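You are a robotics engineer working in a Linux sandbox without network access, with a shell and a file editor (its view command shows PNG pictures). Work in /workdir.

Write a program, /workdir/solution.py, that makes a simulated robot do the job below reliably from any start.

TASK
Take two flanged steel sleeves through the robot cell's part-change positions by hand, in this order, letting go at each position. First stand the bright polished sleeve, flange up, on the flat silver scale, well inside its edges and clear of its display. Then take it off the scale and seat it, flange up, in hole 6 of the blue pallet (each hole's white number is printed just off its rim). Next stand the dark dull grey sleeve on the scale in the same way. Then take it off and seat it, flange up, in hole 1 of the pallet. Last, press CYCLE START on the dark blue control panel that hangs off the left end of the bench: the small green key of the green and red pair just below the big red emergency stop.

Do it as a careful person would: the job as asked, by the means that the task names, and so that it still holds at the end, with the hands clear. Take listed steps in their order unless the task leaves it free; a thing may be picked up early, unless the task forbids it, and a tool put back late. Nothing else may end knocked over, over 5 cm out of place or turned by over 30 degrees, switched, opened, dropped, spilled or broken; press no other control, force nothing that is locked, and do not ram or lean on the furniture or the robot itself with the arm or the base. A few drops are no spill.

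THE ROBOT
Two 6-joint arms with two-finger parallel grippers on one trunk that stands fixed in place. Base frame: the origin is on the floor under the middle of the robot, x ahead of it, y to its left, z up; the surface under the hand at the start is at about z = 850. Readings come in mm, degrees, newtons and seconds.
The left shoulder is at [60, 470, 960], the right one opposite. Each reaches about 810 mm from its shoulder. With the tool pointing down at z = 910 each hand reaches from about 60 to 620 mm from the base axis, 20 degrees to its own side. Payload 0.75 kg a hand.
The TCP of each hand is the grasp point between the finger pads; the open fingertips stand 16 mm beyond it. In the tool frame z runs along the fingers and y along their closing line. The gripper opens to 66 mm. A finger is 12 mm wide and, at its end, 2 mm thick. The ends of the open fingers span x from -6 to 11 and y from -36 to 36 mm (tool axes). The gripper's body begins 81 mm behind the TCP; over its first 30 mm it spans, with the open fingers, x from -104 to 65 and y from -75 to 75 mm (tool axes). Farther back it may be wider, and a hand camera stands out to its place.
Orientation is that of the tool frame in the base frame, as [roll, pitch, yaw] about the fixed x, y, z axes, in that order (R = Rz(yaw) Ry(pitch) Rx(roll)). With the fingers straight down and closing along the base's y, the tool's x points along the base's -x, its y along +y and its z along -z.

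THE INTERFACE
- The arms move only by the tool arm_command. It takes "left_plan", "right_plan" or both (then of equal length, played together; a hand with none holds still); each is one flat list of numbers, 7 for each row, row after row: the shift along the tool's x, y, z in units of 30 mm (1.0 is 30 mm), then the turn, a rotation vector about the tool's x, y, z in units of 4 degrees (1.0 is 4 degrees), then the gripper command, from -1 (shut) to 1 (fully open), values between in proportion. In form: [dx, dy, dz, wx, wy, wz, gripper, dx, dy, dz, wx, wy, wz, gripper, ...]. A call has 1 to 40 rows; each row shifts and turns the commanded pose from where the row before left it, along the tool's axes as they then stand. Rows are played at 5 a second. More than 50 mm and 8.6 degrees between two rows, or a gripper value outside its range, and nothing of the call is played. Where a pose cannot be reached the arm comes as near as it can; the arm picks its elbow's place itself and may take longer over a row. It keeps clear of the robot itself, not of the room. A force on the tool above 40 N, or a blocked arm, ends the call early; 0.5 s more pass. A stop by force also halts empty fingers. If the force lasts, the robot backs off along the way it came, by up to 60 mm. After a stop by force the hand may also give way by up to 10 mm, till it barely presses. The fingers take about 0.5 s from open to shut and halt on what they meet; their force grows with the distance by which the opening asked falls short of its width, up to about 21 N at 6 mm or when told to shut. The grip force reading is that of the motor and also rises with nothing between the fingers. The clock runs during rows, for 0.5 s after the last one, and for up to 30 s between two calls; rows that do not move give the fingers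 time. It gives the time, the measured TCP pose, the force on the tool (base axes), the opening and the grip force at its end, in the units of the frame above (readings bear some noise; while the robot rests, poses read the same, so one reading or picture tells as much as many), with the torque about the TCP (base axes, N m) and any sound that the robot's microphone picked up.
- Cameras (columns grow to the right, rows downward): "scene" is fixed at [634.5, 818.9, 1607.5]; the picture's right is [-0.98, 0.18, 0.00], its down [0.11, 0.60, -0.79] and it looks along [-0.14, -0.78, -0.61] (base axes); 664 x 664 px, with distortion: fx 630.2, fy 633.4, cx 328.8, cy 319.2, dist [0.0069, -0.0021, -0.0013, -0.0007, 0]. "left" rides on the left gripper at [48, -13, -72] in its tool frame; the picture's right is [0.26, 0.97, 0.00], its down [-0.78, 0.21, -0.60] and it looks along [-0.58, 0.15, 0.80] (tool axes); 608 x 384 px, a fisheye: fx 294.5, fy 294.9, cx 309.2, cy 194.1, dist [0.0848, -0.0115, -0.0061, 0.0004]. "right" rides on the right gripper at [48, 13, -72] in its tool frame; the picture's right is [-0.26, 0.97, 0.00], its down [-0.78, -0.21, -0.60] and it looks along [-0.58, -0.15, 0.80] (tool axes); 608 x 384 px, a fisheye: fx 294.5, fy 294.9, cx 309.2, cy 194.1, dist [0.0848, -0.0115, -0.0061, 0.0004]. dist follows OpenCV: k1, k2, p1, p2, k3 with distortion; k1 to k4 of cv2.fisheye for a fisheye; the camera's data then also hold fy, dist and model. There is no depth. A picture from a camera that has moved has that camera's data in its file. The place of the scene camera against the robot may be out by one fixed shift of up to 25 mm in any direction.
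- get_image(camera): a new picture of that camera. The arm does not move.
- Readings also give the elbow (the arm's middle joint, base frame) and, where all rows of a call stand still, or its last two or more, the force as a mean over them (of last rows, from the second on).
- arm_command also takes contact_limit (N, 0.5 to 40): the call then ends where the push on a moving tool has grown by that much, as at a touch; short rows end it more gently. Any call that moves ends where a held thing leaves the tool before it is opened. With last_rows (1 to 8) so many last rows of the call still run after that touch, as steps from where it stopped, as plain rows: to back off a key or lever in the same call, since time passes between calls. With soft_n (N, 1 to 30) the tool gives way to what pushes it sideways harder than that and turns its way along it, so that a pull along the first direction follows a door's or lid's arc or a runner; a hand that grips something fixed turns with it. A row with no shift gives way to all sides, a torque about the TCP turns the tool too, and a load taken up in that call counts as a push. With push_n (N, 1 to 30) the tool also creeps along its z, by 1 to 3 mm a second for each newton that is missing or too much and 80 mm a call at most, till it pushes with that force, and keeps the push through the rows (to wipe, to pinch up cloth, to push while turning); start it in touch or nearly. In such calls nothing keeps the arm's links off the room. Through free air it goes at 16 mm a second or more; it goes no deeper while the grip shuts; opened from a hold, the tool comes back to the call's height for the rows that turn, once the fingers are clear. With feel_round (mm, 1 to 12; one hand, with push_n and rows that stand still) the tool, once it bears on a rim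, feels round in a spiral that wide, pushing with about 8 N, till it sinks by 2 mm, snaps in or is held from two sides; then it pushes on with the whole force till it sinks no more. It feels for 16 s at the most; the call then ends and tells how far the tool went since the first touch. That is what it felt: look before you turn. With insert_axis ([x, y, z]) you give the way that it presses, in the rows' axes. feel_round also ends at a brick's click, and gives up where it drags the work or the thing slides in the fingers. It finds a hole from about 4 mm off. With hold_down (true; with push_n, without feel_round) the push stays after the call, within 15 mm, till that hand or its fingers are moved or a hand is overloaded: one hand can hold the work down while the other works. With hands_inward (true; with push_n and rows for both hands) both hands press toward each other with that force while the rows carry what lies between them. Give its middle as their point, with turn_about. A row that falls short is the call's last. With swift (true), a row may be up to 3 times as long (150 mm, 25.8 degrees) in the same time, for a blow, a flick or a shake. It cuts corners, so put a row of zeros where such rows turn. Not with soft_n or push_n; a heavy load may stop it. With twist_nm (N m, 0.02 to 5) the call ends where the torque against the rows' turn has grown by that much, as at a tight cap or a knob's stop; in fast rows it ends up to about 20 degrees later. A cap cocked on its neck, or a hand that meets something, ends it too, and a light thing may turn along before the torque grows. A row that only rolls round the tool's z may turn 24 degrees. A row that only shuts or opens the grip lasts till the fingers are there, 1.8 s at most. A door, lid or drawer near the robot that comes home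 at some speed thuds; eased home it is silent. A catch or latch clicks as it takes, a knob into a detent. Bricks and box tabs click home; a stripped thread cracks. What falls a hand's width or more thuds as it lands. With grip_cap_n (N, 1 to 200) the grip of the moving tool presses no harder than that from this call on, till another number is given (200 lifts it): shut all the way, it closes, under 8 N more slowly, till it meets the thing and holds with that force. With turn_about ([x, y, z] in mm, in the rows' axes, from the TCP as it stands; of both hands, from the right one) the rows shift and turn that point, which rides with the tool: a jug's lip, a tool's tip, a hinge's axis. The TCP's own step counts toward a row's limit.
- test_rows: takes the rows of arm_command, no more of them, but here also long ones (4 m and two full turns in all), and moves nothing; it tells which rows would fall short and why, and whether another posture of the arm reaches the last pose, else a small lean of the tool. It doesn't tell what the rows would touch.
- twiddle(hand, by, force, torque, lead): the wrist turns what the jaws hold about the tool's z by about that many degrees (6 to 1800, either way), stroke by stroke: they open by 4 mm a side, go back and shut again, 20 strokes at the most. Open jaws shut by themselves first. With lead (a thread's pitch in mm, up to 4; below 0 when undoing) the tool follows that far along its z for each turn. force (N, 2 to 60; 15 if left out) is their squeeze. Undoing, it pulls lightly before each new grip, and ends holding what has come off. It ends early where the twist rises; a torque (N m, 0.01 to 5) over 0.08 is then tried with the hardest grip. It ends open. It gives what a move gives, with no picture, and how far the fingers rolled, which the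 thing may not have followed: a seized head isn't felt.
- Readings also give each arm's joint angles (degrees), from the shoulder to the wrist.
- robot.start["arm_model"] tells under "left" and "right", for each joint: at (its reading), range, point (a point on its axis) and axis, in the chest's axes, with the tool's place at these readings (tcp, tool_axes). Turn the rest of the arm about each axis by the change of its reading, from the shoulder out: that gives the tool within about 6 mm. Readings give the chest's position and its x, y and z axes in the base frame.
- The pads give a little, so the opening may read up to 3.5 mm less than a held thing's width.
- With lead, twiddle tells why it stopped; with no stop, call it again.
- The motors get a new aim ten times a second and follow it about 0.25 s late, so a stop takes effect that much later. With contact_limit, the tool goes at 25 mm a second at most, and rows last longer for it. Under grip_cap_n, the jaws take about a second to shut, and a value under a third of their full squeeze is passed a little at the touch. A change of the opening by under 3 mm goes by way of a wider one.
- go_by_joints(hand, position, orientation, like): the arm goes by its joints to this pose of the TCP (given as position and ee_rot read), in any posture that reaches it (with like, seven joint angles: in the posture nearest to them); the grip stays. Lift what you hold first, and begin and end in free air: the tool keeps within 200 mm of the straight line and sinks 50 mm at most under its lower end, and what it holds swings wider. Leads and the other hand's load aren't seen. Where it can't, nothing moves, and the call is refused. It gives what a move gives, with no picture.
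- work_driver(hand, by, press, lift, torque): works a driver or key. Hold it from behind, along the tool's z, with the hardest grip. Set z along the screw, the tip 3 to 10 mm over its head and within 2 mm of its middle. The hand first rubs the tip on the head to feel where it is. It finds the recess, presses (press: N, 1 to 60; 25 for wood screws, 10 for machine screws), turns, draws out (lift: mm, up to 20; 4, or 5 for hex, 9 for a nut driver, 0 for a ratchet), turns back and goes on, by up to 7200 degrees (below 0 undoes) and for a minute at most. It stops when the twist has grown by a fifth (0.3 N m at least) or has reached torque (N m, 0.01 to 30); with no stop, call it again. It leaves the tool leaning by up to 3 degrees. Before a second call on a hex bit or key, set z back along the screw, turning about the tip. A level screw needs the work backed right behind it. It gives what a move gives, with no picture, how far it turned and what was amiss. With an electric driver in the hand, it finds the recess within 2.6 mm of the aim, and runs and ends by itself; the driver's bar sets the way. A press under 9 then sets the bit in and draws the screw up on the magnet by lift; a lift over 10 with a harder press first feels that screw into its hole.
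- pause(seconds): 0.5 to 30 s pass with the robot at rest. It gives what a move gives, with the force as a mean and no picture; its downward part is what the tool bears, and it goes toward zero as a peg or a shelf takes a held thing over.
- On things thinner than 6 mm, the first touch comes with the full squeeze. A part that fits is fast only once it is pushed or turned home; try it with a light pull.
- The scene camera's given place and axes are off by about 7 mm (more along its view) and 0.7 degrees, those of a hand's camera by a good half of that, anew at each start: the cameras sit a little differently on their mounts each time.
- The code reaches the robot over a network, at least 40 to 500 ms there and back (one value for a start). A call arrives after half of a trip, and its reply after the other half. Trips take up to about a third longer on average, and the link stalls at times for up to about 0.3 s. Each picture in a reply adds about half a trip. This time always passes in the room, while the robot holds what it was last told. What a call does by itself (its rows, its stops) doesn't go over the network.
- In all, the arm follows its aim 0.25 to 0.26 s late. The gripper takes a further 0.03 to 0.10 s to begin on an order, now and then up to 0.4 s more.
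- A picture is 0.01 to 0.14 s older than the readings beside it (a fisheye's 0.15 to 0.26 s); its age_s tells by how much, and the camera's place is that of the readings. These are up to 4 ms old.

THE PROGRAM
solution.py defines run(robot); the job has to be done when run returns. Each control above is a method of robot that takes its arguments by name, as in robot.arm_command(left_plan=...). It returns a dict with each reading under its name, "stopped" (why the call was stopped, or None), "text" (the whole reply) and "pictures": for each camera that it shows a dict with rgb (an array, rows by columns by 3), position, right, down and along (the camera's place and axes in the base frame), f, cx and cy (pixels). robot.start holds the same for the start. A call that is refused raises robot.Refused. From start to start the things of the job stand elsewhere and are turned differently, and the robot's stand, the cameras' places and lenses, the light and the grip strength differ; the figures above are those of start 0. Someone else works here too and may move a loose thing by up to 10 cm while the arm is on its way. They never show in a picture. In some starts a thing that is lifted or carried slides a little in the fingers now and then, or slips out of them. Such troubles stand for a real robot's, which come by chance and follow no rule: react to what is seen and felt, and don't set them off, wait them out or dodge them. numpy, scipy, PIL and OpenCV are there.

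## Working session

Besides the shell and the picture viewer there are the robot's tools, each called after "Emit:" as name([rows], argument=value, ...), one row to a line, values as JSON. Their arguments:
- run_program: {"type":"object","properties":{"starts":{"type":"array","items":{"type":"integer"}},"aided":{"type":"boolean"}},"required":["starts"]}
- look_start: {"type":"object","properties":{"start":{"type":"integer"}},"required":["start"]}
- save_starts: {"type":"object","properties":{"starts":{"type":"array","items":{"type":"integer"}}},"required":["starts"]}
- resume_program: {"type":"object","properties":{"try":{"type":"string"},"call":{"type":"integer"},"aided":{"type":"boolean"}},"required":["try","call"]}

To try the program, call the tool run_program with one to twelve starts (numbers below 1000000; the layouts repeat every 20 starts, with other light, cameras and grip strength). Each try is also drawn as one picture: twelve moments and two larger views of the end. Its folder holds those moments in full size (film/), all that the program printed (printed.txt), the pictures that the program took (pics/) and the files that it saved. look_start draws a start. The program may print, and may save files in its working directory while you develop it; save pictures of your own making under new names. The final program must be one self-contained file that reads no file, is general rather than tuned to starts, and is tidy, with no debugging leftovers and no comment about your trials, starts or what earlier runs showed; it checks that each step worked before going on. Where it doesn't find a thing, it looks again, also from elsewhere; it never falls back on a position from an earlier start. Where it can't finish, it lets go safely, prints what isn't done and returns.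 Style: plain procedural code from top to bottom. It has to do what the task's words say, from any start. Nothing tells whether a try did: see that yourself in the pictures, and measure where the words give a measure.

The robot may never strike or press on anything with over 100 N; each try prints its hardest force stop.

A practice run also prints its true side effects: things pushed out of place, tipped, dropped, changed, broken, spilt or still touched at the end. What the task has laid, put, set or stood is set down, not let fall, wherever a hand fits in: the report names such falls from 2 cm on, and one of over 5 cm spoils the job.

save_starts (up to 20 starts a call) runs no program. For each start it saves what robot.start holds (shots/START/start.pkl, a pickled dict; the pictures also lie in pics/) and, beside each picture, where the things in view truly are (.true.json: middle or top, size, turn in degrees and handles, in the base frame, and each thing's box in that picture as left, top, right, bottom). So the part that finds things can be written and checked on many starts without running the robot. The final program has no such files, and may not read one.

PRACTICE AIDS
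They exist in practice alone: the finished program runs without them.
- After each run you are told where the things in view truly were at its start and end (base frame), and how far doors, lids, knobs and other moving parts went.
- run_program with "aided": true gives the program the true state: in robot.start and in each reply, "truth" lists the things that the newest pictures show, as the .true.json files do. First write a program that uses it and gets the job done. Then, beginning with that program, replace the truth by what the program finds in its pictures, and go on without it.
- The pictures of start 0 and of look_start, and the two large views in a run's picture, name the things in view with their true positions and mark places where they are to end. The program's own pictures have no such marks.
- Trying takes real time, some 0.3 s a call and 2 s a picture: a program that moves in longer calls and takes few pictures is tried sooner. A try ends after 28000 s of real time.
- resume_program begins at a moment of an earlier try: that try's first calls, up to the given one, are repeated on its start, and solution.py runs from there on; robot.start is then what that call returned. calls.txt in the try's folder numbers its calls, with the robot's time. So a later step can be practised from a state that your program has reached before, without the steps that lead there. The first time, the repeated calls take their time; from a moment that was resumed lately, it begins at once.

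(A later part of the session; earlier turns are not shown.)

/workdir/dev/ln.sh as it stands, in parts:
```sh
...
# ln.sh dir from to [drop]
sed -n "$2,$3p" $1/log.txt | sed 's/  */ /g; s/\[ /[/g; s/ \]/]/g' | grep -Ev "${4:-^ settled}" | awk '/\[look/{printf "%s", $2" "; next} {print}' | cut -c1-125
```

Emit:
run_program(starts=[73,76,79,84], aided=true)

```text
start 73: the program ran to its end; ended at 669 s after 337 calls; force stops 0; side effects: none; picture: runs/021_start73/film.png
truly, at the start (base frame, mm): polished sleeve middle [451.0, 168.0, 881.0], turned -34.0 degrees; bench scale pan top [368.0, -149.0, 868.0], turned -90.0 degrees; pallet nest 6 top [300.0, 3.0, 858.0], turned -90.0 degrees; dull sleeve middle [504.0, 81.0, 881.0], turned -107.0 degrees; pallet nest 1 top [380.0, 159.0, 858.0], turned -90.0 degrees; cycle start key middle [780.0, 374.0, 1118.0], slid to -0.0 (shut 0.0, open 2.0); path clear button middle [540.0, -488.0, 916.0], slid to -0.0 (shut 0.0, open 4.0); path selector middle [555.0, -435.0, 919.0], turned to 40.0 degrees (shut 0.0, open 120.0); fixture key middle [487.0, -240.0, 941.0], turned -90.0 degrees; touch pad five middle [535.0, -340.0, 911.0], slid to -0.0 (shut 0.0, open 5.0); fixture key ring middle [471.0, -240.0, 930.0], turned to 0.0 degrees (shut 0.0, open 360.0); fixture key switch middle [501.0, -240.0, 941.0], turned to -0.0 degrees (shut 0.0, open 90.0); plain spare fixture key middle [471.0, -240.0, 909.0], turned to 0.0 degrees (shut 0.0, open 80.0); parts pallet middle [340.0, 81.0, 865.0], turned -90.0 degrees; bench scale tare button middle [264.0, -204.0, 869.0], slid to -0.0 (shut 0.0, open 2.0); touch pad six middle [655.0, -360.0, 991.0], slid to -0.0 (shut 0.0, open 5.0)
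truly, at the end (base frame, mm): polished sleeve middle [385.0, 170.0, 898.0], turned -34.0 degrees; bench scale pan top [368.0, -149.0, 868.0], turned -90.0 degrees; pallet nest 6 top [300.0, 3.0, 858.0], turned -90.0 degrees; dull sleeve middle [354.0, 22.0, 911.0], turned 78.0 degrees; pallet nest 1 top [380.0, 159.0, 858.0], turned -90.0 degrees; cycle start key middle [780.0, 374.0, 1118.0], slid to -0.0 (shut 0.0, open 2.0); path clear button middle [540.0, -488.0, 916.0], slid to -0.0 (shut 0.0, open 4.0); path selector middle [555.0, -435.0, 919.0], turned to 40.0 degrees (shut 0.0, open 120.0); fixture key middle [487.0, -240.0, 941.0], turned -90.0 degrees; touch pad five middle [535.0, -340.0, 911.0], slid to -0.0 (shut 0.0, open 5.0); plain spare fixture key middle [471.0, -240.0, 909.0], turned to 0.0 degrees (shut 0.0, open 80.0); bench scale tare button middle [264.0, -204.0, 869.0], slid to -0.0 (shut 0.0, open 2.0); touch pad six middle [655.0, -360.0, 991.0], slid to -0.0 (shut 0.0, open 5.0); touch pad three middle [585.0, -240.0, 961.0], slid to -0.0 (shut 0.0, open 5.0); bench scale middle [350.0, -149.0, 859.0], turned -90.0 degrees
truly, parts that move: cycle start key slides from 0 (shut) to 2 (open) mm: -0 at the start, -0 to -0 on the way, -0 at the end; path clear button slides from 0 (shut) to 4 (open) mm: -0 at the start, -0 to -0 on the way, -0 at the end; path selector turns from 0 (shut) to 120 (open) degrees: 40 at the start, 40 to 40 on the way, 40 at the end; touch pad five slides from 0 (shut) to 5 (open) mm: -0 at the start, -0 to -0 on the way, -0 at the end; fixture key ring turns from 0 (shut) to 360 (open) degrees: 0 at the start, 0 to 0 on the way, 0 at the end; fixture key switch turns from 0 (shut) to 90 (open) degrees: -0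 at the start, -0 to -0 on the way, -0 at the end; plain spare fixture key turns from 0 (shut) to 80 (open) degrees: 0 at the start, 0 to 0 on the way, 0 at the end; bench scale tare button slides from 0 (shut) to 2 (open) mm: -0 at the start, -0 to -0 on the way, -0 at the end
dropped [('p', [369.0, 128.0, 911.0], 0), ('d', [504.0, 81.0, 881.0], 0)]
after [('p', [369.0, 128.0, 911.0], 0), ('d', [504.0, 81.0, 881.0], 0)]
dropped [('p', [369.0, 129.0, 911.0], 0), ('d', [461.0, 105.0, 874.0], 76)]
after [('p', [368.0, 128.0, 911.0], 0), ('d', [354.0, 22.0, 911.0], 0)]
dropped [('p', [385.0, 170.0, 898.0], 38), ('d', [354.0, 22.0, 911.0], 0)]
the polished sleeve has fallen out of reach
failed [('p', [385.0, 170.0, 898.0], 38), ('d', [354.0, 22.0, 911.0], 0)]

start 76: the program ran to its end; ended at 992 s after 518 calls; force stops 1, the hardest at 40 N; side effects: none; picture: runs/021_start76/film.png
truly, at the start (base frame, mm): polished sleeve middle [380.0, 170.0, 889.0], turned -90.0 degrees; bench scale pan top [368.0, -138.0, 868.0], turned -90.0 degrees; pallet nest 6 top [300.0, 14.0, 858.0], turned -90.0 degrees; dull sleeve middle [495.0, 40.0, 881.0], turned -155.0 degrees; pallet nest 1 top [380.0, 170.0, 858.0], turned -90.0 degrees; cycle start key middle [780.0, 374.0, 1118.0], slid to -0.0 (shut 0.0, open 2.0); path clear button middle [540.0, -488.0, 916.0], slid to -0.0 (shut 0.0, open 4.0); path selector middle [555.0, -435.0, 919.0], turned to 40.0 degrees (shut 0.0, open 120.0); fixture key middle [487.0, -240.0, 941.0], turned -90.0 degrees; touch pad five middle [535.0, -340.0, 911.0], slid to -0.0 (shut 0.0, open 5.0); fixture key ring middle [471.0, -240.0, 930.0], turned to 0.0 degrees (shut 0.0, open 360.0); fixture key switch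 middle [501.0, -240.0, 941.0], turned to -0.0 degrees (shut 0.0, open 90.0); plain spare fixture key middle [471.0, -240.0, 909.0], turned to 0.0 degrees (shut 0.0, open 80.0); parts pallet middle [340.0, 92.0, 865.0], turned -90.0 degrees; bench scale tare button middle [264.0, -193.0, 869.0], slid to -0.0 (shut 0.0, open 2.0); touch pad six middle [655.0, -360.0, 991.0], slid to -0.0 (shut 0.0, open 5.0)
truly, at the end (base frame, mm): polished sleeve middle [360.0, 148.0, 911.0], turned -142.0 degrees; bench scale pan top [368.0, -138.0, 868.0], turned -90.0 degrees; pallet nest 6 top [300.0, 14.0, 858.0], turned -90.0 degrees; dull sleeve middle [364.0, 32.0, 903.0], turned 152.0 degrees; cycle start key middle [780.0, 374.0, 1118.0], slid to -0.0 (shut 0.0, open 2.0); path clear button middle [540.0, -488.0, 916.0], slid to -0.0 (shut 0.0, open 4.0); path selector middle [555.0, -435.0, 919.0], turned to 40.0 degrees (shut 0.0, open 120.0); fixture key middle [487.0, -240.0, 941.0], turned -90.0 degrees; touch pad five middle [535.0, -340.0, 911.0], slid to -0.0 (shut 0.0, open 5.0); fixture key ring middle [471.0, -240.0, 930.0], turned to 0.0 degrees (shut 0.0, open 360.0); fixture key switch middle [501.0, -240.0, 941.0], turned to -0.0 degrees (shut 0.0, open 90.0); plain spare fixture key middle [471.0, -240.0, 909.0], turned to 0.0 degrees (shut 0.0, open 80.0); bench scale tare button middle [264.0, -193.0, 869.0], slid to -0.0 (shut 0.0, open 2.0); touch pad six middle [655.0, -360.0, 991.0], slid to -0.0 (shut 0.0, open 5.0); touch pad three middle [585.0, -240.0, 961.0], slid to -0.0 (shut 0.0, open 5.0); bench scale middle [350.0, -138.0, 859.0], turned -90.0 degrees
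truly, parts that move: cycle start key slides from 0 (shut) to 2 (open) mm: -0 at the start, -0 to -0 on the way, -0 at the end; path clear button slides from 0 (shut) to 4 (open) mm: -0 at the start, -0 to -0 on the way, -0 at the end; path selector turns from 0 (shut) to 120 (open) degrees: 40 at the start, 40 to 40 on the way, 40 at the end; touch pad five slides from 0 (shut) to 5 (open) mm: -0 at the start, -0 to -0 on the way, -0 at the end; fixture key ring turns from 0 (shut) to 360 (open) degrees: 0 at the start, 0 to 0 on the way, 0 at the end; fixture key switch turns from 0 (shut) to 90 (open) degrees: -0 at the start, -0 to -0 on the way, -0 at the end; plain spare fixture key turns from 0 (shut) to 80 (open) degrees: 0 at the start, 0 to 0 on the way, 0 at the end; bench scale tare button slides from 0 (shut) to 2 (open) mm: -0 at the start, -0 to -0 on the way, -0 at the end
dropped [('p', [394.0, 19.0, 896.0], 53), ('d', [495.0, 40.0, 881.0], 0)]
after [('p', [340.0, 130.0, 911.0], 0), ('d', [495.0, 40.0, 881.0], 0)]
dropped [('p', [360.0, 148.0, 911.0], 0), ('d', [524.0, 119.0, 881.0], 0)]
after [('p', [360.0, 148.0, 911.0], 0), ('d', [524.0, 119.0, 881.0], 0)]
dropped [('p', [360.0, 148.0, 911.0], 0), ('d', [413.0, 41.0, 904.0], 76)]
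the pallet was not found
failed [('p', [360.0, 148.0, 911.0], 0), ('d', [364.0, 32.0, 903.0], 76)]

start 79: the program ran to its end; ended at 410 s after 206 calls; force stops 0; side effects: none; picture: runs/021_start79/film.png
truly, at the start (base frame, mm): polished sleeve middle [368.0, 168.0, 889.0], turned -90.0 degrees; bench scale pan top [356.0, -140.0, 868.0], turned -90.0 degrees; pallet nest 6 top [288.0, 12.0, 858.0], turned -90.0 degrees; dull sleeve middle [480.0, 133.0, 881.0], turned 3.0 degrees; pallet nest 1 top [368.0, 168.0, 858.0], turned -90.0 degrees; cycle start key middle [830.0, 424.0, 1118.0], slid to -0.0 (shut 0.0, open 2.0); path clear button middle [590.0, -438.0, 916.0], slid to -0.0 (shut 0.0, open 4.0); path selector middle [605.0, -385.0, 919.0], turned to 40.0 degrees (shut 0.0, open 120.0); bench scale tare button middle [252.0, -195.0, 869.0], slid to -0.0 (shut 0.0, open 2.0); touch pad five middle [585.0, -290.0, 911.0], slid to -0.0 (shut 0.0, open 5.0); parts pallet middle [328.0, 90.0, 865.0], turned -90.0 degrees; fixture key middle [537.0, -190.0, 941.0], turned -90.0 degrees; fixture key switch middle [551.0, -190.0, 941.0], turned to -0.0 degrees (shut 0.0, open 90.0); plain spare fixture key middle [521.0, -190.0, 909.0], turned to 0.0 degrees (shut 0.0, open 80.0); bench scale middle [338.0, -140.0, 859.0], turned -90.0 degrees
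truly, at the end (base frame, mm): polished sleeve middle [369.0, 27.0, 896.0], turned -116.0 degrees; bench scale pan top [356.0, -140.0, 868.0], turned -90.0 degrees; pallet nest 6 top [288.0, 12.0, 858.0], turned -90.0 degrees; dull sleeve middle [374.0, 131.0, 911.0], turned -4.0 degrees; pallet nest 1 top [368.0, 168.0, 858.0], turned -90.0 degrees; path clear button middle [590.0, -438.0, 916.0], slid to -0.0 (shut 0.0, open 4.0); path selector middle [605.0, -385.0, 919.0], turned to 40.0 degrees (shut 0.0, open 120.0); bench scale tare button middle [252.0, -195.0, 869.0], slid to -0.0 (shut 0.0, open 2.0); touch pad five middle [585.0, -290.0, 911.0], slid to -0.0 (shut 0.0, open 5.0); fixture key middle [537.0, -190.0, 941.0], turned -90.0 degrees; fixture key switch middle [551.0, -190.0, 941.0], turned to -0.0 degrees (shut 0.0, open 90.0); plain spare fixture key middle [521.0, -190.0, 909.0], turned to 0.0 degrees (shut 0.0, open 80.0); bench scale middle [338.0, -140.0, 859.0], turned -90.0 degrees
truly, parts that move: cycle start key slides from 0 (shut) to 2 (open) mm: -0 at the start, -0 to -0 on the way, -0 at the end; path clear button slides from 0 (shut) to 4 (open) mm: -0 at the start, -0 to -0 on the way, -0 at the end; path selector turns from 0 (shut) to 120 (open) degrees: 40 at the start, 40 to 40 on the way, 40 at the end; bench scale tare button slides from 0 (shut) to 2 (open) mm: -0 at the start, -0 to -0 on the way, -0 at the end; touch pad five slides from 0 (shut) to 5 (open) mm: -0 at the start, -0 to -0 on the way, -0 at the end; fixture key switch turns from 0 (shut) to 90 (open) degrees: -0 at the start, -0 to -0 on the way, -0 at the end; plain spare fixture key turns from 0 (shut) to 80 (open) degrees: 0 at the start, 0 to 0 on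 the way, 0 at the end; touch pad one slides from 0 (shut) to 5 (open) mm: -0 at the start, -0 to -0 on the way, -0 at the end
dropped [('p', [341.0, 30.0, 911.0], 0), ('d', [480.0, 133.0, 881.0], 0)]
after [('p', [341.0, 30.0, 911.0], 0), ('d', [480.0, 133.0, 881.0], 0)]
dropped [('p', [341.0, 30.0, 911.0], 0), ('d', [374.0, 131.0, 911.0], 0)]
after [('p', [341.0, 30.0, 911.0], 0), ('d', [374.0, 131.0, 911.0], 0)]
dropped [('p', [369.0, 27.0, 896.0], 61), ('d', [374.0, 131.0, 911.0], 0)]
the polished sleeve was not found, standing or lying
failed [('p', [369.0, 27.0, 896.0], 61), ('d', [374.0, 131.0, 911.0], 0)]

start 84: the program ran to its end; ended at 901 s after 480 calls; force stops 1, the hardest at 40 N; side effects: none; picture: runs/021_start84/film.png
truly, at the start (base frame, mm): polished sleeve middle [412.0, 131.0, 881.0], turned -147.0 degrees; bench scale pan top [368.0, -262.0, 868.0], turned -90.0 degrees; pallet nest 6 top [300.0, -110.0, 858.0], turned -90.0 degrees; dull sleeve middle [491.0, 14.0, 881.0], turned -54.0 degrees; pallet nest 1 top [380.0, 46.0, 858.0], turned -90.0 degrees; cycle start key middle [780.0, 374.0, 1118.0], slid to -0.0 (shut 0.0, open 2.0); bench scale tare button middle [264.0, -317.0, 869.0], slid to -0.0 (shut 0.0, open 2.0); path clear button middle [540.0, -488.0, 916.0], slid to -0.0 (shut 0.0, open 4.0); path selector middle [555.0, -435.0, 919.0], turned to 40.0 degrees (shut 0.0, open 120.0); fixture key middle [487.0, -240.0, 941.0], turned -90.0 degrees; touch pad five middle [535.0, -340.0, 911.0], slid to -0.0 (shut 0.0, open 5.0); bench scale middle [350.0, -262.0, 859.0], turned -90.0 degrees; fixture key ring middle [471.0, -240.0, 930.0], turned to 0.0 degrees (shut 0.0, open 360.0); fixture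 key switch middle [501.0, -240.0, 941.0], turned to -0.0 degrees (shut 0.0, open 90.0); plain spare fixture key middle [471.0, -240.0, 909.0], turned to 0.0 degrees (shut 0.0, open 80.0); touch pad six middle [655.0, -360.0, 991.0], slid to -0.0 (shut 0.0, open 5.0)
truly, at the end (base frame, mm): polished sleeve middle [300.0, -47.0, 896.0], turned -173.0 degrees; bench scale pan top [368.0, -262.0, 868.0], turned -90.0 degrees; pallet nest 6 top [300.0, -110.0, 858.0], turned -90.0 degrees; dull sleeve middle [491.0, 14.0, 881.0], turned -54.0 degrees; pallet nest 1 top [380.0, 46.0, 858.0], turned -90.0 degrees; bench scale tare button middle [264.0, -317.0, 869.0], slid to -0.0 (shut 0.0, open 2.0); path clear button middle [540.0, -488.0, 916.0], slid to -0.0 (shut 0.0, open 4.0); path selector middle [555.0, -435.0, 919.0], turned to 40.0 degrees (shut 0.0, open 120.0); fixture key middle [487.0, -240.0, 941.0], turned -90.0 degrees; touch pad five middle [535.0, -340.0, 911.0], slid to -0.0 (shut 0.0, open 5.0); fixture key ring middle [471.0, -240.0, 930.0], turned to 0.0 degrees (shut 0.0, open 360.0); bench scale middle [350.0, -262.0, 859.0], turned -90.0 degrees; fixture key switch middle [501.0, -240.0, 941.0], turned to -0.0 degrees (shut 0.0, open 90.0); plain spare fixture key middle [471.0, -240.0, 909.0], turned to 0.0 degrees (shut 0.0, open 80.0); touch pad six middle [655.0, -360.0, 991.0], slid to -0.0 (shut 0.0, open 5.0); touch pad three middle [585.0, -240.0, 961.0], slid to -0.0 (shut 0.0, open 5.0)
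truly, parts that move: cycle start key slides from 0 (shut) to 2 (open) mm: -0 at the start, -0 to -0 on the way, -0 at the end; bench scale tare button slides from 0 (shut) to 2 (open) mm: -0 at the start, -0 to -0 on the way, -0 at the end; path clear button slides from 0 (shut) to 4 (open) mm: -0 at the start, -0 to -0 on the way, -0 at the end; path selector turns from 0 (shut) to 120 (open) degrees: 40 at the start, 40 to 40 on the way, 40 at the end; touch pad five slides from 0 (shut) to 5 (open) mm: -0 at the start, -0 to -0 on the way, -0 at the end; fixture key ring turns from 0 (shut) to 360 (open) degrees: 0 at the start, 0 to 0 on the way, 0 at the end; fixture key switch turns from 0 (shut) to 90 (open) degrees: -0 at the start, -0 to -0 on the way, -0 at the end; plain spare fixture key turns from 0 (shut) to 80 (open) degrees: 0 at the start, 0 to 0 on the way, 0 at the end
dropped [('p', [389.0, -44.0, 896.0], 60), ('d', [491.0, 14.0, 881.0], 0)]
after [('p', [350.0, -2.0, 911.0], 0), ('d', [491.0, 14.0, 881.0], 0)]
dropped [('p', [300.0, -47.0, 896.0], 61), ('d', [491.0, 14.0, 881.0], 0)]
after [('p', [300.0, -47.0, 896.0], 61), ('d', [491.0, 14.0, 881.0], 0)]
```

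```bash
cd /workdir && for s in 73 76 79 84; do echo == $s; grep -n "EVENT\|   sleeve\|STOPPED\|SOUND\|grasp off" runs/021_start$s/log.txt | sed 's/  */ /g; s/\[ /[/g' | grep -v "EVENT truth after" | cut -c1-150; done
```

```text
== 73
25:grasp off [0.9 0.5 0.5] reach 432.81
39:EVENT truth dropped [('p', [369.0, 128.0, 911.0], 0), ('d', [504.0, 81.0, 881.0], 0)]
64:grasp off [-0.1 -1.4 0.8] reach 522.24
79:EVENT truth dropped [('p', [369.0, 129.0, 911.0], 0), ('d', [461.0, 105.0, 874.0], 76)]
99: sleeve [472.6 132.4 878.2] [-44.1 65.3 61.5] sh 0.74 n 220 match 1.376
100:EVENT lying left (-1, 5, -12) 23.10 [472.6 132.4 878.2] 70.26
102: sleeve [470.3 129.4 878.3] [-43.4 66.7 61. ] sh 0.77 n 307 match 0.971
105: sleeve [469.9 129.2 879.3] [-43.6 66.5 60.9] sh 0.84 n 298 match 1.085
108: sleeve [469.5 129.1 879.9] [-43.4 66.6 61.5] sh 0.78 n 299 match 0.919
110:grasp off [-0.2 -1.8 3.2] reach 508.55
127:EVENT swung 49.75 [341.8 33. 977.8] [-3.7 -10.1 -51.7] sh 0.33 n 245 [-0. -2.5 9.4] [-76.3 -2.8 -64.6]
146:EVENT stood False
186:grasp off [-0.8 0.1 -0.5] reach 409.40
196:EVENT truth dropped [('p', [385.0, 170.0, 898.0], 38), ('d', [354.0, 22.0, 911.0], 0)]
226: sleeve [261.3 29.1 912.3] [-115.1 -2. 137.8] sh 0.58 n 268 match 0.799
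228: sleeve [258.1 -7. 895.3] [-116. 0.1 135.5] sh 0.55 n 263 match 0.720
230: sleeve [676.8 137.7 880.1] [81.8 65. -77.2] sh 0.68 n 239 match 0.961
231:EVENT lying left (-1, 0, -24) inf [676.8 137.7 880.1] -103.33
232:EVENT truth failed [('p', [385.0, 170.0, 898.0], 38), ('d', [354.0, 22.0, 911.0], 0)]
== 76
25:grasp off [0.8 0.6 0.1] reach 386.48
38:EVENT truth dropped [('p', [394.0, 19.0, 896.0], 53), ('d', [495.0, 40.0, 881.0], 0)]
64: sleeve [227.7 -70.2 874. ] [-115.3 1.8 136.4] sh 0.65 n 210 match 0.935
65:EVENT lying right (-1, 0, 0) 13.96 [227.7 -70.2 874. ] 178.19
67: sleeve [206.5 -53.7 898.1] [-122.7 -0.2 131.5] sh 0.24 n 323 match 0.352
92: sleeve [278.7 -42.8 873.4] [57.3 57.5 -74.8] sh 0.62 n 282 match 0.865
94: sleeve [430.5 24.1 888.4] [-7.6 67.3 11.8] sh 0.49 n 273 match 0.799
96: sleeve [390.2 -227.3 881.8] [-59.8 60.7 75.7] sh 0.71 n 281 match 0.806
98: sleeve [421.9 24. 914.7] [-5.1 71.3 8.1] sh 0.61 n 179 match 0.977
99:EVENT lying left (1, 10, -24) 27.30 [421.9 24. 914.7] 8.74
101: sleeve [424.9 24.8 903.9] [-9.3 58.2 17.8] sh 0.59 n 278 match 1.107
104: sleeve [425.6 29.7 909.1] [-8.5 52.6 24.4] sh 0.78 n 177 match 1.302
107: sleeve [424.6 29.9 909.8] [-9.4 52.2 24.7] sh 0.73 n 152 match 1.052
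109:grasp off [-1.3 -0.9 -1.8] reach 514.83
124:EVENT swung 2.06 [331.7 135.1 977.2] [-19.5 -53.8 -43.9] sh 0.48 n 208 [8.1 -1.4 -4.3] [-3.6 -8.7 -99.6]
141:EVENT stood True
187:grasp off [0.3 -0.5 0.4] reach 394.15
197:EVENT truth dropped [('p', [360.0, 148.0, 911.0], 0), ('d', [524.0, 119.0, 881.0], 0)]
220:grasp off [0.1 -1.2 -0.1] reach 515.67
235:EVENT truth dropped [('p', [360.0, 148.0, 911.0], 0), ('d', [413.0, 41.0, 904.0], 76)]
259: sleeve [412.4 70.2 907. ] [-65.9 52.2 81.2] sh 0.75 n 325 match 1.102
260:EVENT lying left (-1, 20, 0) 12.94 [412.4 70.2 907. ] 100.14
262: sleeve [412.6 66.1 914.7] [-67.7 52.4 81. ] sh 0.71 n 263 match 0.515
289: sleeve [411.7 68.5 907.5] [-63.3 58.1 87. ] sh 0.74 n 323 match 1.116
290:EVENT lying right (1, 45, -18) 35.40 [411.7 68.5 907.5] 99.73
292: sleeve [404.9 73.2 907.4] [-62.3 57.8 91. ] sh 0.62 n 297 match 1.320
295: sleeve [406.1 71.6 906.9] [-63.9 56.2 88.5] sh 0.60 n 290 match 1.252
298: sleeve [406.2 71.6 906.5] [-61.6 60.4 94.7] sh 0.51 n 239 match 1.159
300:grasp off [-1.3 -0.5 -0.2] reach 514.34
313:STOPPED stopped in row 5 (right hand): the force on the tool passed its limit at 40 N (the reading [374.4 58. 969.4] [-11.3 -21. -10.3]
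337:EVENT stood False
349:EVENT truth failed [('p', [360.0, 148.0, 911.0], 0), ('d', [364.0, 32.0, 903.0], 76)]
== 79
23:grasp off [-0. -0.4 -0.4] reach 375.06
35:EVENT truth dropped [('p', [341.0, 30.0, 911.0], 0), ('d', [480.0, 133.0, 881.0], 0)]
58:grasp off [0.2 0.1 0.2] reach 474.65
72:EVENT truth dropped [('p', [341.0, 30.0, 911.0], 0), ('d', [374.0, 131.0, 911.0], 0)]
102:grasp off [0.2 -0.2 -1.3] reach 467.74
113:EVENT truth dropped [('p', [369.0, 27.0, 896.0], 61), ('d', [374.0, 131.0, 911.0], 0)]
135: sleeve [369.3 65.7 912.7] [-50.6 56.7 71.1] sh 0.48 n 326 match 0.831
137: sleeve [537.3 -27.1 881.6] [-64.8 52.5 84.9] sh 0.55 n 218 match 0.880
139: sleeve [407.7 66.8 924. ] [0.2 69.5 0.4] sh 0.55 n 190 match 0.783
141: sleeve [693.1 122.8 883.7] [-53.8 58.2 72.3] sh 0.38 n 282 match 0.721
143: sleeve [663.9 258.6 874.5] [-60.9 60.1 74.2] sh 0.52 n 184 match 0.853
145: sleeve [549.7 -224.1 874.8] [-64.3 60.9 76.4] sh 0.53 n 186 match 0.741
146:EVENT truth failed [('p', [369.0, 27.0, 896.0], 61), ('d', [374.0, 131.0, 911.0], 0)]
== 84
24:grasp off [-1.2 -0.3 -1. ] reach 424.31
38:EVENT truth dropped [('p', [389.0, -44.0, 896.0], 60), ('d', [491.0, 14.0, 881.0], 0)]
64: sleeve [402.1 -59. 903.6] [37.8 63.8 -48.3] sh 0.42 n 301 match 0.750
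66: sleeve [233.1 -166.7 877.2] [-119. 5.9 129.8] sh 0.48 n 154 match 0.779
68: sleeve [398.8 -52.5 908.5] [33. 60.2 -52.6] sh 0.58 n 188 match 1.024
69:EVENT lying left (1, 40, 0) 20.91 [398.8 -52.5 908.5] -58.51
71: sleeve [396.9 -63.9 910.6] [32.3 54.3 -52.2] sh 0.63 n 300 match 1.241
74: sleeve [397. -63.2 911.9] [31.9 54.3 -50.4] sh 0.53 n 247 match 1.131
77: sleeve [396.4 -62.5 912.7] [32.5 53.2 -48.5] sh 0.60 n 185 match 1.131
79:grasp off [-1.3 1.1 -0.3] reach 514.73
93:STOPPED stopped in row 4 (left hand): the force on the tool passed its limit at 40 N (the readings [366.9 -18.1 987.6] [-15.6 24.4 -12.5]
110:EVENT stood False
136: sleeve [381.3 -26.1 901.4] [42.6 73.7 -50. ] sh 0.68 n 301 match 1.229
137:EVENT lying right (-1, 40, 6) 30.54 [381.3 -26.1 901.4] -60.57
139: sleeve [380.7 -36.2 897.6] [33.6 69.7 -50.8] sh 0.48 n 234 match 0.512
165: sleeve [383. -28.9 902.3] [39. 67.7 -52.3] sh 0.48 n 273 match 0.974
166:EVENT lying left (1, 35, 0) 47.55 [383. -28.9 902.3] -60.83
168: sleeve [377.1 -31.6 903.6] [42.6 70.5 -52.4] sh 0.54 n 296 match 1.104
171: sleeve [375.8 -29.7 904.7] [43.6 71.5 -51.3] sh 0.63 n 238 match 1.142
174: sleeve [375.3 -28.5 904.9] [45.4 72.6 -48.4] sh 0.67 n 189 match 1.232
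176:grasp off [1.2 -0. 0.5] reach 489.12
191:STOPPED stopped in row 12 (left hand): the held thing left the tool; the commanded pose is now the [341.5 14.8 1003.3] [-8. 13.9 -4.3]
193:EVENT swung 15.42 [338.7 17.8 1003.3] [-9.3 -15.5 -63.2] sh 0.23 n 145 [2.1 -0.6 -2.2] [-26.6 1.5 -96.4]
195:EVENT stood False
220:grasp off [-0.3 0.4 -0.3] reach 496.84
231:EVENT truth dropped [('p', [300.0, -47.0, 896.0], 61), ('d', [491.0, 14.0, 881.0], 0)]
```

```bash
cd /workdir && cat dev/build.sh && wc -l dev/*.py | tail -50 && cat dev/vis.py
```

```text
#!/bin/sh
# build.sh        -> solution.py with logging;  build.sh final -> without
cd /workdir
if [ "$1" = final ]; then cat dev/vis.py dev/vis2.py dev/vis3.py dev/mot.py dev/job.py | grep -v '# DBG$' > solution.py
else cat dev/vis.py dev/vis2.py dev/vis3.py dev/dbg.py dev/mot.py dev/job.py > solution.py; fi
python3 dev/lint.py; python3 -c "import ast;ast.parse(open('solution.py').read())"
    25 dev/exp6.py
    34 dev/exp7.py
    72 dev/fing.py
    74 dev/fing2.py
    12 dev/fk.py
    12 dev/fr.py
    30 dev/fr2.py
    26 dev/fr3.py
    36 dev/geo.py
   757 dev/job.py
   465 dev/job_old.py
    19 dev/jq.py
    13 dev/kin.py
  1189 dev/last_solution.py
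    11 dev/ld.py
    23 dev/lie.py
    15 dev/lint.py
     9 dev/lw.py
     5 dev/mont.py
   229 dev/mot.py
   178 dev/mot_old.py
    11 dev/rv.py
    15 dev/sheet.py
    18 dev/sm.py
    13 dev/t1.py
     9 dev/t10.py
    43 dev/t11.py
    12 dev/t12.py
    24 dev/t13.py
    22 dev/t14.py
    19 dev/t15.py
    20 dev/t16.py
     9 dev/t17.py
    21 dev/t18.py
    18 dev/t19.py
    15 dev/t2.py
    23 dev/t20.py
    31 dev/t21.py
    11 dev/t3.py
    11 dev/t4.py
    51 dev/t5.py
    11 dev/t6.py
    22 dev/t7.py
    13 dev/t8.py
    20 dev/t9.py
    12 dev/tr.py
   370 dev/vis.py
   123 dev/vis2.py
    74 dev/vis3.py
  4438 total
import cv2
import numpy as np
from scipy.ndimage import map_coordinates
from scipy.spatial.transform import Rotation

UP = np.array([0.0, 0.0, 1.0])
BENCH_Z = 850.0
SIDE = {"left": 1.0, "right": -1.0}

PALLET_HALF = np.array([83.5, 119.0])
PALLET_TOP = 30.0
HOLE_RADIUS = 19.2
HOLES = {n + 1: np.array([40.0 - 80.0 * (n // 3), 78.0 - 78.0 * (n % 3), 0.0]) for n in range(6)}


def unit(v):
    return v / np.linalg.norm(v, axis=-1, keepdims=True)


def turn(degrees):
    return Rotation.from_rotvec(np.asarray(degrees, float), degrees=True).as_matrix()


def turn_of(R):
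    return Rotation.from_matrix(R).as_rotvec(degrees=True)


def heading_of(v):
    return np.degrees(np.arctan2(v[1], v[0]))


def ring(radius, count, z=0.0):
    """Points and counter-clockwise tangents of a level circle."""
    a = np.linspace(0, 2 * np.pi, count, endpoint=False)
    return (np.c_[radius * np.cos(a), radius * np.sin(a), np.full(count, z)],
            np.c_[-np.sin(a), np.cos(a), np.zeros(count)])


def segment(a, b, count, first=0.04, last=0.96):
    a, b = np.array(a, float), np.array(b, float)
    return a + np.linspace(first, last, count)[:, None] * (b - a), np.tile(unit(b - a), (count, 1))


def joined(parts):
    return tuple(np.concatenate(column) for column in zip(*parts))


def make_view(picture):
    axes = np.stack([picture["right"], picture["down"], picture["along"]], 1)
    view = dict(picture, R=Rotation.from_matrix(axes).as_matrix(), p=np.array(picture["position"], float))
    view["rgb"] = cv2.GaussianBlur(np.asarray(picture["rgb"], np.float32), (0, 0), 0.6)
    view["free"] = cv2.erode(np.ones(view["rgb"].shape[:2], np.float32), np.ones((7, 7)), borderValue=0)
    return view


def project(view, points):
    x, y, z = np.moveaxis((points - view["p"]) @ view["R"], -1, 0)
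    k = view.get("dist", np.zeros(5))
    if view.get("model") == "fisheye":
        r = np.hypot(x, y) + 1e-9
        t = np.minimum(np.arctan2(r, z), 1.6)
        s = t * np.polyval([k[3], k[2], k[1], k[0], 1], t * t) / r
        u, v = x * s, y * s
    else:
        a, b = np.clip([x, y] / np.maximum(z, 1e-3), -2, 2)
        r2 = a * a + b * b
        s = np.polyval([k[4], k[1], k[0], 1], r2)
        u = a * s + 2 * k[2] * a * b + k[3] * (r2 + 2 * a * a)
        v = b * s + 2 * k[3] * a * b + k[2] * (r2 + 2 * b * b)
    return np.stack([view["f"] * u + view["cx"], view.get("fy", view["f"]) * v + view["cy"]], -1)


def sample(image, pixels):
    at = [pixels[..., 1], pixels[..., 0]]
    if image.ndim == 2:
        return map_coordinates(image, at, order=1, mode="nearest")
    return np.stack([map_coordinates(image[..., c], at, order=1, mode="nearest") for c in range(3)], -1)


def outline(view, model, p, R):
    """Pixels of a model's edge points and the edges' normals in the picture."""
    points = model[0] @ R.T + p
    pixels = project(view, points)
    along = unit(project(view, points + 0.1 * model[1] @ R.T) - pixels + 1e-12)
    return pixels, np.c_[-along[:, 1], along[:, 0]]


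def find_edges(image, pixels, normals, signs, reach):
    """Offset and strength of the best step along each normal: rising (1), falling (-1) or either (0)."""
    steps = np.arange(-reach - 1, reach + 1.01, 0.5)
    profile = sample(image, pixels[:, None] + steps[:, None] * normals[:, None])
    change = profile[:, 4:] - profile[:, :-4]
    steps = steps[2:-2]
    if image.ndim == 2:
        change = change[..., None]
    strength = np.where(signs[:, None] == 0, np.sqrt((change ** 2).mean(2)), signs[:, None] * change.mean(2))
    best = (strength * (1 - 0.5 * (steps / reach) ** 2)).argmax(1).clip(1, len(steps) - 2)
    before, peak, after = (strength[np.arange(len(best)), best + d] for d in (-1, 0, 1))
    fine = np.clip(0.5 * (before - after) / np.minimum(before - 2 * peak + after, -1e-6), -1, 1)
    return steps[best] + 0.5 * fine, peak


def fit_edges(view, image, model, p, R, slack, reaches, contrast):
    """Moves a model (points, tangents, signs) from the pose p, R till its edges lie on the picture's.

    slack gives how far the pose may be off (3 shifts, 3 turns). Returns the pose, the share of the
    visible points that lie on an edge, and the number of visible points."""
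    def posed(x):
        return p + x[:3], turn(x[3:]) @ R

    def pixels_at(x):
        shift, axes = posed(x)
        return project(view, model[0] @ axes.T + shift)

    x, slack = np.zeros(6), np.asarray(slack, float)
    for reach in reaches:
        pixels, normals = outline(view, model, *posed(x))
        offsets, strength = find_edges(image, pixels, normals, model[2], reach)
        visible = sample(view["free"], pixels) > 0.5
        usable = visible & (strength > contrast)
        targets = pixels + offsets[:, None] * normals
        scale = max(0.3 * reach, 0.5)
        for _ in range(3):
            now = pixels_at(x)
            error = ((now - targets) * normals).sum(1)
            J = np.stack([((pixels_at(x + 0.01 * d) - now) * normals).sum(1) / 0.01 for d in np.eye(6)], 1)
            weight = usable / (1 + (error / scale) ** 2) / (2 * scale) ** 2
            x = x - np.linalg.solve(J.T * weight @ J + np.diag(slack ** -2), J.T * weight @ error + x / slack ** 2)
    on_edge = usable & (np.abs(error) < 0.9)
    return dict(p=posed(x)[0], R=posed(x)[1], share=on_edge.sum() / max(visible.sum(), 1), seen=visible.sum())


def top_view(view, image, centre, half, step):
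    """The picture as it lies on the level plane through centre: x runs down the rows, y along them."""
    span = np.arange(-half, half + 0.01, step)
    grid = np.stack(np.broadcast_arrays(span[:, None], span[None], 0.0), -1) + centre
    u, v = np.moveaxis(project(view, grid).astype(np.float32), -1, 0)
    return cv2.remap(image, u, v, cv2.INTER_LINEAR), cv2.remap(view["free"], u, v, cv2.INTER_NEAREST), grid


def camera_mount(hand):
    """Nominal place and axes of a hand's camera in its tool frame."""
    s = SIDE[hand]
    along, right = unit(np.array([-0.5768, 0.1528 * s, 0.8025])), np.array([0.256 * s, 0.9667, 0.0])
    down = unit(np.cross(along, right))
    return np.array([48.1, -12.6 * s, -71.6]), np.stack([np.cross(down, along), down, along], 1)


def finger_corners(side, opening):
    """A finger's outline in the tool frame: back, the two corners of the tip, inner edge."""
    corners = np.array([[16.3, 48.0, -20.0], [9.1, 32.5, 15.75], [-0.76, 32.3, 15.35], [-20.3, 37.5, -40.0]])
    return (corners - [0, 33 - opening / 2, 0]) * [1, side, 1]


def calibrate_camera(hand, picture):
    """Where the camera truly sits on the hand, from the outline of the open fingers."""
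    view = make_view(picture)
    view["p"], view["R"] = camera_mount(hand)
    parts = []
    for side in (1, -1):
        c = finger_corners(side, 66)
        for part in (segment(c[0], c[1], 14), segment(c[1], c[2], 6, 0.2, 0.8), segment(c[2], c[3], 16)):
            parts.append(part + (np.full(len(part[0]), side),))
    model = joined(parts)
    light = np.minimum(view["rgb"].max(2), 130)
    pixels, normals = outline(view, model, np.zeros(3), np.eye(3))
    shifts = np.mgrid[-10:11:2, -10:11:2, -12:13:3].reshape(3, -1).T
    pixels = project(view, model[0] + shifts[:, None])
    outward = 4 * normals * model[2][:, None]
    score = np.clip(sample(light, pixels + outward) - sample(light, pixels - outward), -30, 30).sum(1)
    fit = fit_edges(view, light, model, shifts[score.argmax()], np.eye(3), [6, 6, 6, 0.4, 0.4, 0.4], (8, 5, 3, 2, 2), 8)
    return fit["R"].T @ (view["p"] - fit["p"]), fit["R"].T @ view["R"], fit["share"]


def hide(view, points, margin=9):
    hull = cv2.convexHull(project(view, points).clip(-3000, 3000).astype(np.int32))
    cv2.fillConvexPoly(view["free"], hull, 0)
    cv2.polylines(view["free"], [hull], True, 0, margin)


def hand_view(hand, picture, mount, opening, twist=np.eye(3), shift=0.0):
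    view = make_view(picture)
    p, R = camera_mount(hand)
    view["tool_R"] = view["R"] @ R.T
    view["tool_p"] = view["p"] - view["tool_R"] @ p + shift
    view["tool_R"] = twist @ view["tool_R"]
    view["p"], view["R"] = view["tool_p"] + view["tool_R"] @ mount[0], view["tool_R"] @ mount[1]
    for side in (1, -1):
        c = finger_corners(side, opening)
        root = np.array([c[0], c[3], c[3] + [-10, 0, -35], c[0] + [0, 30 * side, -55], c[0] + [3, 30 * side, -8]])
        for part in (c, root):
            hide(view, part @ view["tool_R"].T + view["tool_p"])
    return view


def blueness(view):
    return view["rgb"][..., 2] - view["rgb"][..., 0]


def fit_pallet(view, p, R, slack=(15, 15, 15, 4, 4, 4), reaches=(10, 7, 4, 3, 2, 2)):
    parts = [(ring(HOLE_RADIUS, 36)[0] + hole, ring(HOLE_RADIUS, 36)[1], np.ones(36)) for hole in HOLES.values()]
    corners = np.c_[PALLET_HALF * [[1, -1], [1, 1], [-1, 1], [-1, -1]], np.zeros(4)]
    for a, b in zip(corners, np.roll(corners, -1, 0)):
        if np.cross(b - a, UP) @ ((view["p"] - p) @ R - a) < 0:
            parts.append(segment(a, b, 30) + (-np.ones(30),))
    points, tangents, signs = joined(parts)
    return fit_edges(view, blueness(view), (points, tangents, signs), p, R, slack, reaches, 10)


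FLANGE_RADIUS, FLANGE_THICKNESS = 29.0, 12.0
BODY_RADIUS, SLEEVE_HEIGHT = 17.5, 62.0
# Circular edges of a flange: radius, depth, step in brightness going outward, and the part of the
# circle that shows it (-1 is the far side, 1 the side that faces the camera).
FLANGE_EDGES = ((28.0, 0.0, 0, -1.0, -0.5), (28.0, 0.0, 0, 0.5, 1.0), (29.0, 1.0, 0, 0.5, 1.0),
                (29.0, 12.1, 0, 0.6, 1.0), (19.9, 0.0, 1, -1.0, -0.3), (19.9, 0.0, 1, 0.6, 1.0),
                (17.05, 0.0, -1, 0.4, 1.0), (17.05, 0.0, -1, -1.0, -0.6), (10.9, 0.0, 1, 0.3, 1.0),
                (10.9, 0.0, 0, -1.0, -0.3))


def flange_model(view, p, R):
    """The edges of a sleeve's flange that show from this view."""
    toward = (view["p"] - p) @ R
    level = np.hypot(*toward[:2])
    parts = []
    for radius, depth, sign, first, last in FLANGE_EDGES:
        if depth == 0 or level > 1.5 * FLANGE_RADIUS:
            points, tangents = ring(radius, int(3.2 * radius), -depth)
            facing = points[:, :2] @ toward[:2] / (radius * level)
            keep = (facing >= first) & (facing <= last)
            parts.append((points[keep], tangents[keep], np.full(keep.sum(), sign)))
    if level > 0.5 * toward[2] > FLANGE_RADIUS / 4 and level > 1.5 * FLANGE_RADIUS:
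        for side in (1, -1):
            angle = np.arctan2(toward[1], toward[0]) + side * np.arccos(FLANGE_RADIUS / level)
            rim = FLANGE_RADIUS * np.array([np.cos(angle), np.sin(angle), 0])
            parts.append(segment(rim - 2 * UP, rim - 9 * UP, 6) + (np.zeros(6),))
    return joined(parts)


def edge_maps(view, blur):
    """How strongly the picture rises along each of 16 directions, spread by blur pixels."""
    grey = np.log(view["rgb"].mean(2) + 20)
    gx, gy = (cv2.Sobel(grey, cv2.CV_32F, *order, scale=0.125) for order in ((1, 0), (0, 1)))
    norm = (gx * gx + gy * gy + 0.02 ** 2) ** 1.5
    kernel = cv2.getStructuringElement(cv2.MORPH_ELLIPSE, (2 * blur + 1,) * 2)
    rises = [np.maximum(gx * np.cos(a) + gy * np.sin(a), 0) ** 3 / norm for a in np.arange(16) * np.pi / 8]
    return np.stack([cv2.blur(cv2.dilate(rise.astype(np.float32), kernel), (3, 3)) for rise in rises])


def fit_flange(view, p, R, spread=5.0, lean=3.0):
    """Pose of a sleeve's top face that lies within about spread mm and lean degrees of the given one."""
    pixels_per_mm = view["f"] / np.linalg.norm(p - view["p"])
    model = flange_model(view, p, R)
    pixels, normals = outline(view, model, p, R)
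    sight = unit(p - view["p"])
    across = unit(np.cross(view["R"][:, 1], sight))
    step = max(2.5 / pixels_per_mm, spread / 7)
    span = np.arange(-np.ceil(spread / step), np.ceil(spread / step) + 1) * step
    grid = np.stack(np.meshgrid(span, span, np.linspace(-spread, spread, 5)), -1).reshape(-1, 3)
    shifts = grid @ np.stack([across, np.cross(sight, across), sight])
    height, width = view["free"].shape
    column, row = np.moveaxis(project(view, model[0] @ R.T + p + shifts[:, None]).round().astype(int), -1, 0)
    row, column = row.clip(0, height - 1), column.clip(0, width - 1)
    maps = edge_maps(view, 1)
    direction = np.round(np.arctan2(normals[:, 1], normals[:, 0]) * 8 / np.pi).astype(int)
    rising, falling = maps[direction % 16, row, column], maps[(direction + 8) % 16, row, column]
    score = np.where(model[2] == 0, np.maximum(rising, falling), np.where(model[2] > 0, rising, falling))
    score = (score * view["free"][row, column]).sum(1)
    fits = []
    slack = (8, 8, 8, lean, lean, 0.01)
    for _ in range(4):
        shift = shifts[score.argmax()]
        score[np.linalg.norm((shifts - shift) / step, axis=1) < 1.8] = -1
        fits.append(fit_edges(view, view["rgb"], model, p + shift, R, slack, (4, 3, 2, 2), 3))
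    best = max(fits, key=lambda f: f["share"])
    model = flange_model(view, best["p"], best["R"])
    fits = [fit_edges(view, view["rgb"], model, best["p"], turn(nod * lean * across) @ best["R"], slack, (3, 2, 2), 3)
            for nod in (0, -0.8, 0.8)]
    return max(fits, key=lambda f: f["share"])


def peaks(score, count, apart):
    found = []
    score = score.copy()
    for _ in range(count):
        row, column = np.unravel_index(score.argmax(), score.shape)
        found.append((score[row, column], row, column))
        cv2.circle(score, (int(column), int(row)), apart, -1e9, -1)
    return found


def flange_candidates(view, centre, half, count):
    """Places on the level through centre that look like rings of a flange's size."""
    image, free, grid = top_view(view, view["rgb"], centre, half + 32, 1.0)
    image = np.log(cv2.GaussianBlur(image, (0, 0), 0.8) + 15)
    gx, gy = (cv2.Sobel(image, cv2.CV_32F, *order, scale=0.125) for order in ((0, 1), (1, 0)))
    norm = ((gx * gx + gy * gy).mean(2) + 0.015 ** 2) / np.maximum(free, 1e-6)
    even, odd = (gx * gx - gy * gy).mean(2) / norm, (2 * gx * gy).mean(2) / norm
    x, y = np.mgrid[-32:33, -32:33]
    radius, angle = np.hypot(x, y), np.arctan2(y, x)
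    score = 0
    for r, width in ((28.3, 1.2), (18.3, 1.8), (10.3, 1.2)):
        band = np.exp(-0.5 * ((radius - r) / width) ** 2)
        band /= 3 * band.sum()
        score = score + cv2.filter2D(even, -1, band * np.cos(2 * angle)) + cv2.filter2D(odd, -1, band * np.sin(2 * angle))
    return [(value, grid[row + 32, column + 32]) for value, row, column in peaks(score[32:-32, 32:-32], count, 25)]


def find_flanges(view, centre, half, heights, count):
    """The upright sleeves whose top lies within half of centre, at about one of the heights above it."""
    candidates = [c for z in heights for c in flange_candidates(view, centre + z * UP, half, count)]
    found = []
    for rings, p in sorted(candidates, key=lambda c: -c[0]):
        if rings > 0.42 and all(np.linalg.norm(p - other["p"]) > 45 for other in found):
            fit = dict(fit_flange(view, p, np.eye(3), 8), rings=rings)
            if fit["seen"] > 100 and fit["share"] + rings > 1.15:
                found.append(fit)
    return found


def flange_brightness(view, fit):
    points = np.vstack([ring(r, 24)[0] for r in (13.5, 22.5, 25.5)]) @ fit["R"].T + fit["p"]
    pixels = project(view, points)
    return float(np.median(sample(view["rgb"], pixels).mean(1)[sample(view["free"], pixels) > 0.5]))


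def best_placing(evidence, draw_template, half, step, angles):
    """Cell and turn at which a template, drawn over points x, y, matches the evidence best."""
    span = np.arange(-half, half + 0.01, step)
    x, y = np.meshgrid(span, span, indexing="ij")
    best = (-np.inf,)
    for angle in angles:
        c, s = np.cos(np.radians(angle)), np.sin(np.radians(angle))
        template = draw_template(c * x + s * y, c * y - s * x).astype(np.float32)
        score = cv2.filter2D(evidence, -1, template / np.abs(template).sum(), borderType=cv2.BORDER_CONSTANT)
        best = max(best, peaks(score, 1, 1)[0] + (angle,))
    return best


def pallet_template(x, y):
    outside = np.maximum(np.abs(x) - PALLET_HALF[0], np.abs(y) - PALLET_HALF[1])
    in_hole = np.min([np.hypot(x - h[0], y - h[1]) for h in HOLES.values()], 0) < HOLE_RADIUS
    return np.where(in_hole, -2.0, np.where(outside < 0, 1.0, np.where(outside < 25, -1.0, 0.0)))


def find_pallet(view, centre, half):
    """Pose of the middle of the pallet's top, turned so that the holes bear the numbers in HOLES."""
    rgb = view["rgb"]
    blue = np.clip(((rgb[..., 2] - rgb[..., 0]) / (rgb[..., 2] + rgb[..., 0] + 60) - 0.2) * 10, -1, 1)
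    image, free, grid = top_view(view, blue, centre, half + 130, 4.0)
    _, row, column, angle = best_placing(image * free, pallet_template, 180, 4.0, range(-90, 90, 6))
    start = grid[row, column]
    fits = [fit_pallet(view, start + [dx, dy, 0], turn(angle * UP)) for dx, dy in ((0, 0), (9, 0), (-9, 0), (0, 9), (0, -9))]
    fit = max(fits, key=lambda f: f["share"])
    fit = fit_pallet(view, fit["p"], fit["R"], reaches=(4, 3, 2, 2))
    if numeral_whiteness(view, fit["p"], fit["R"] @ turn(180 * UP)) > numeral_whiteness(view, fit["p"], fit["R"]):
        fit["R"] = fit["R"] @ turn(180 * UP)
    return fit


NUMERAL_OFFSET = np.array([-28.0, 26.0, 0.0])


def numeral_whiteness(view, p, R):
    patch = np.mgrid[-7:8, -5:6, 0:1].reshape(3, -1).T
    shares = []
    for hole in HOLES.values():
        pixels = project(view, (hole + NUMERAL_OFFSET + patch) @ R.T + p)
        if sample(view["free"], pixels).min() > 0.5:
            shares.append(sample(view["rgb"][..., 0], pixels).std())
    return np.median(shares) if shares else 0.0
```

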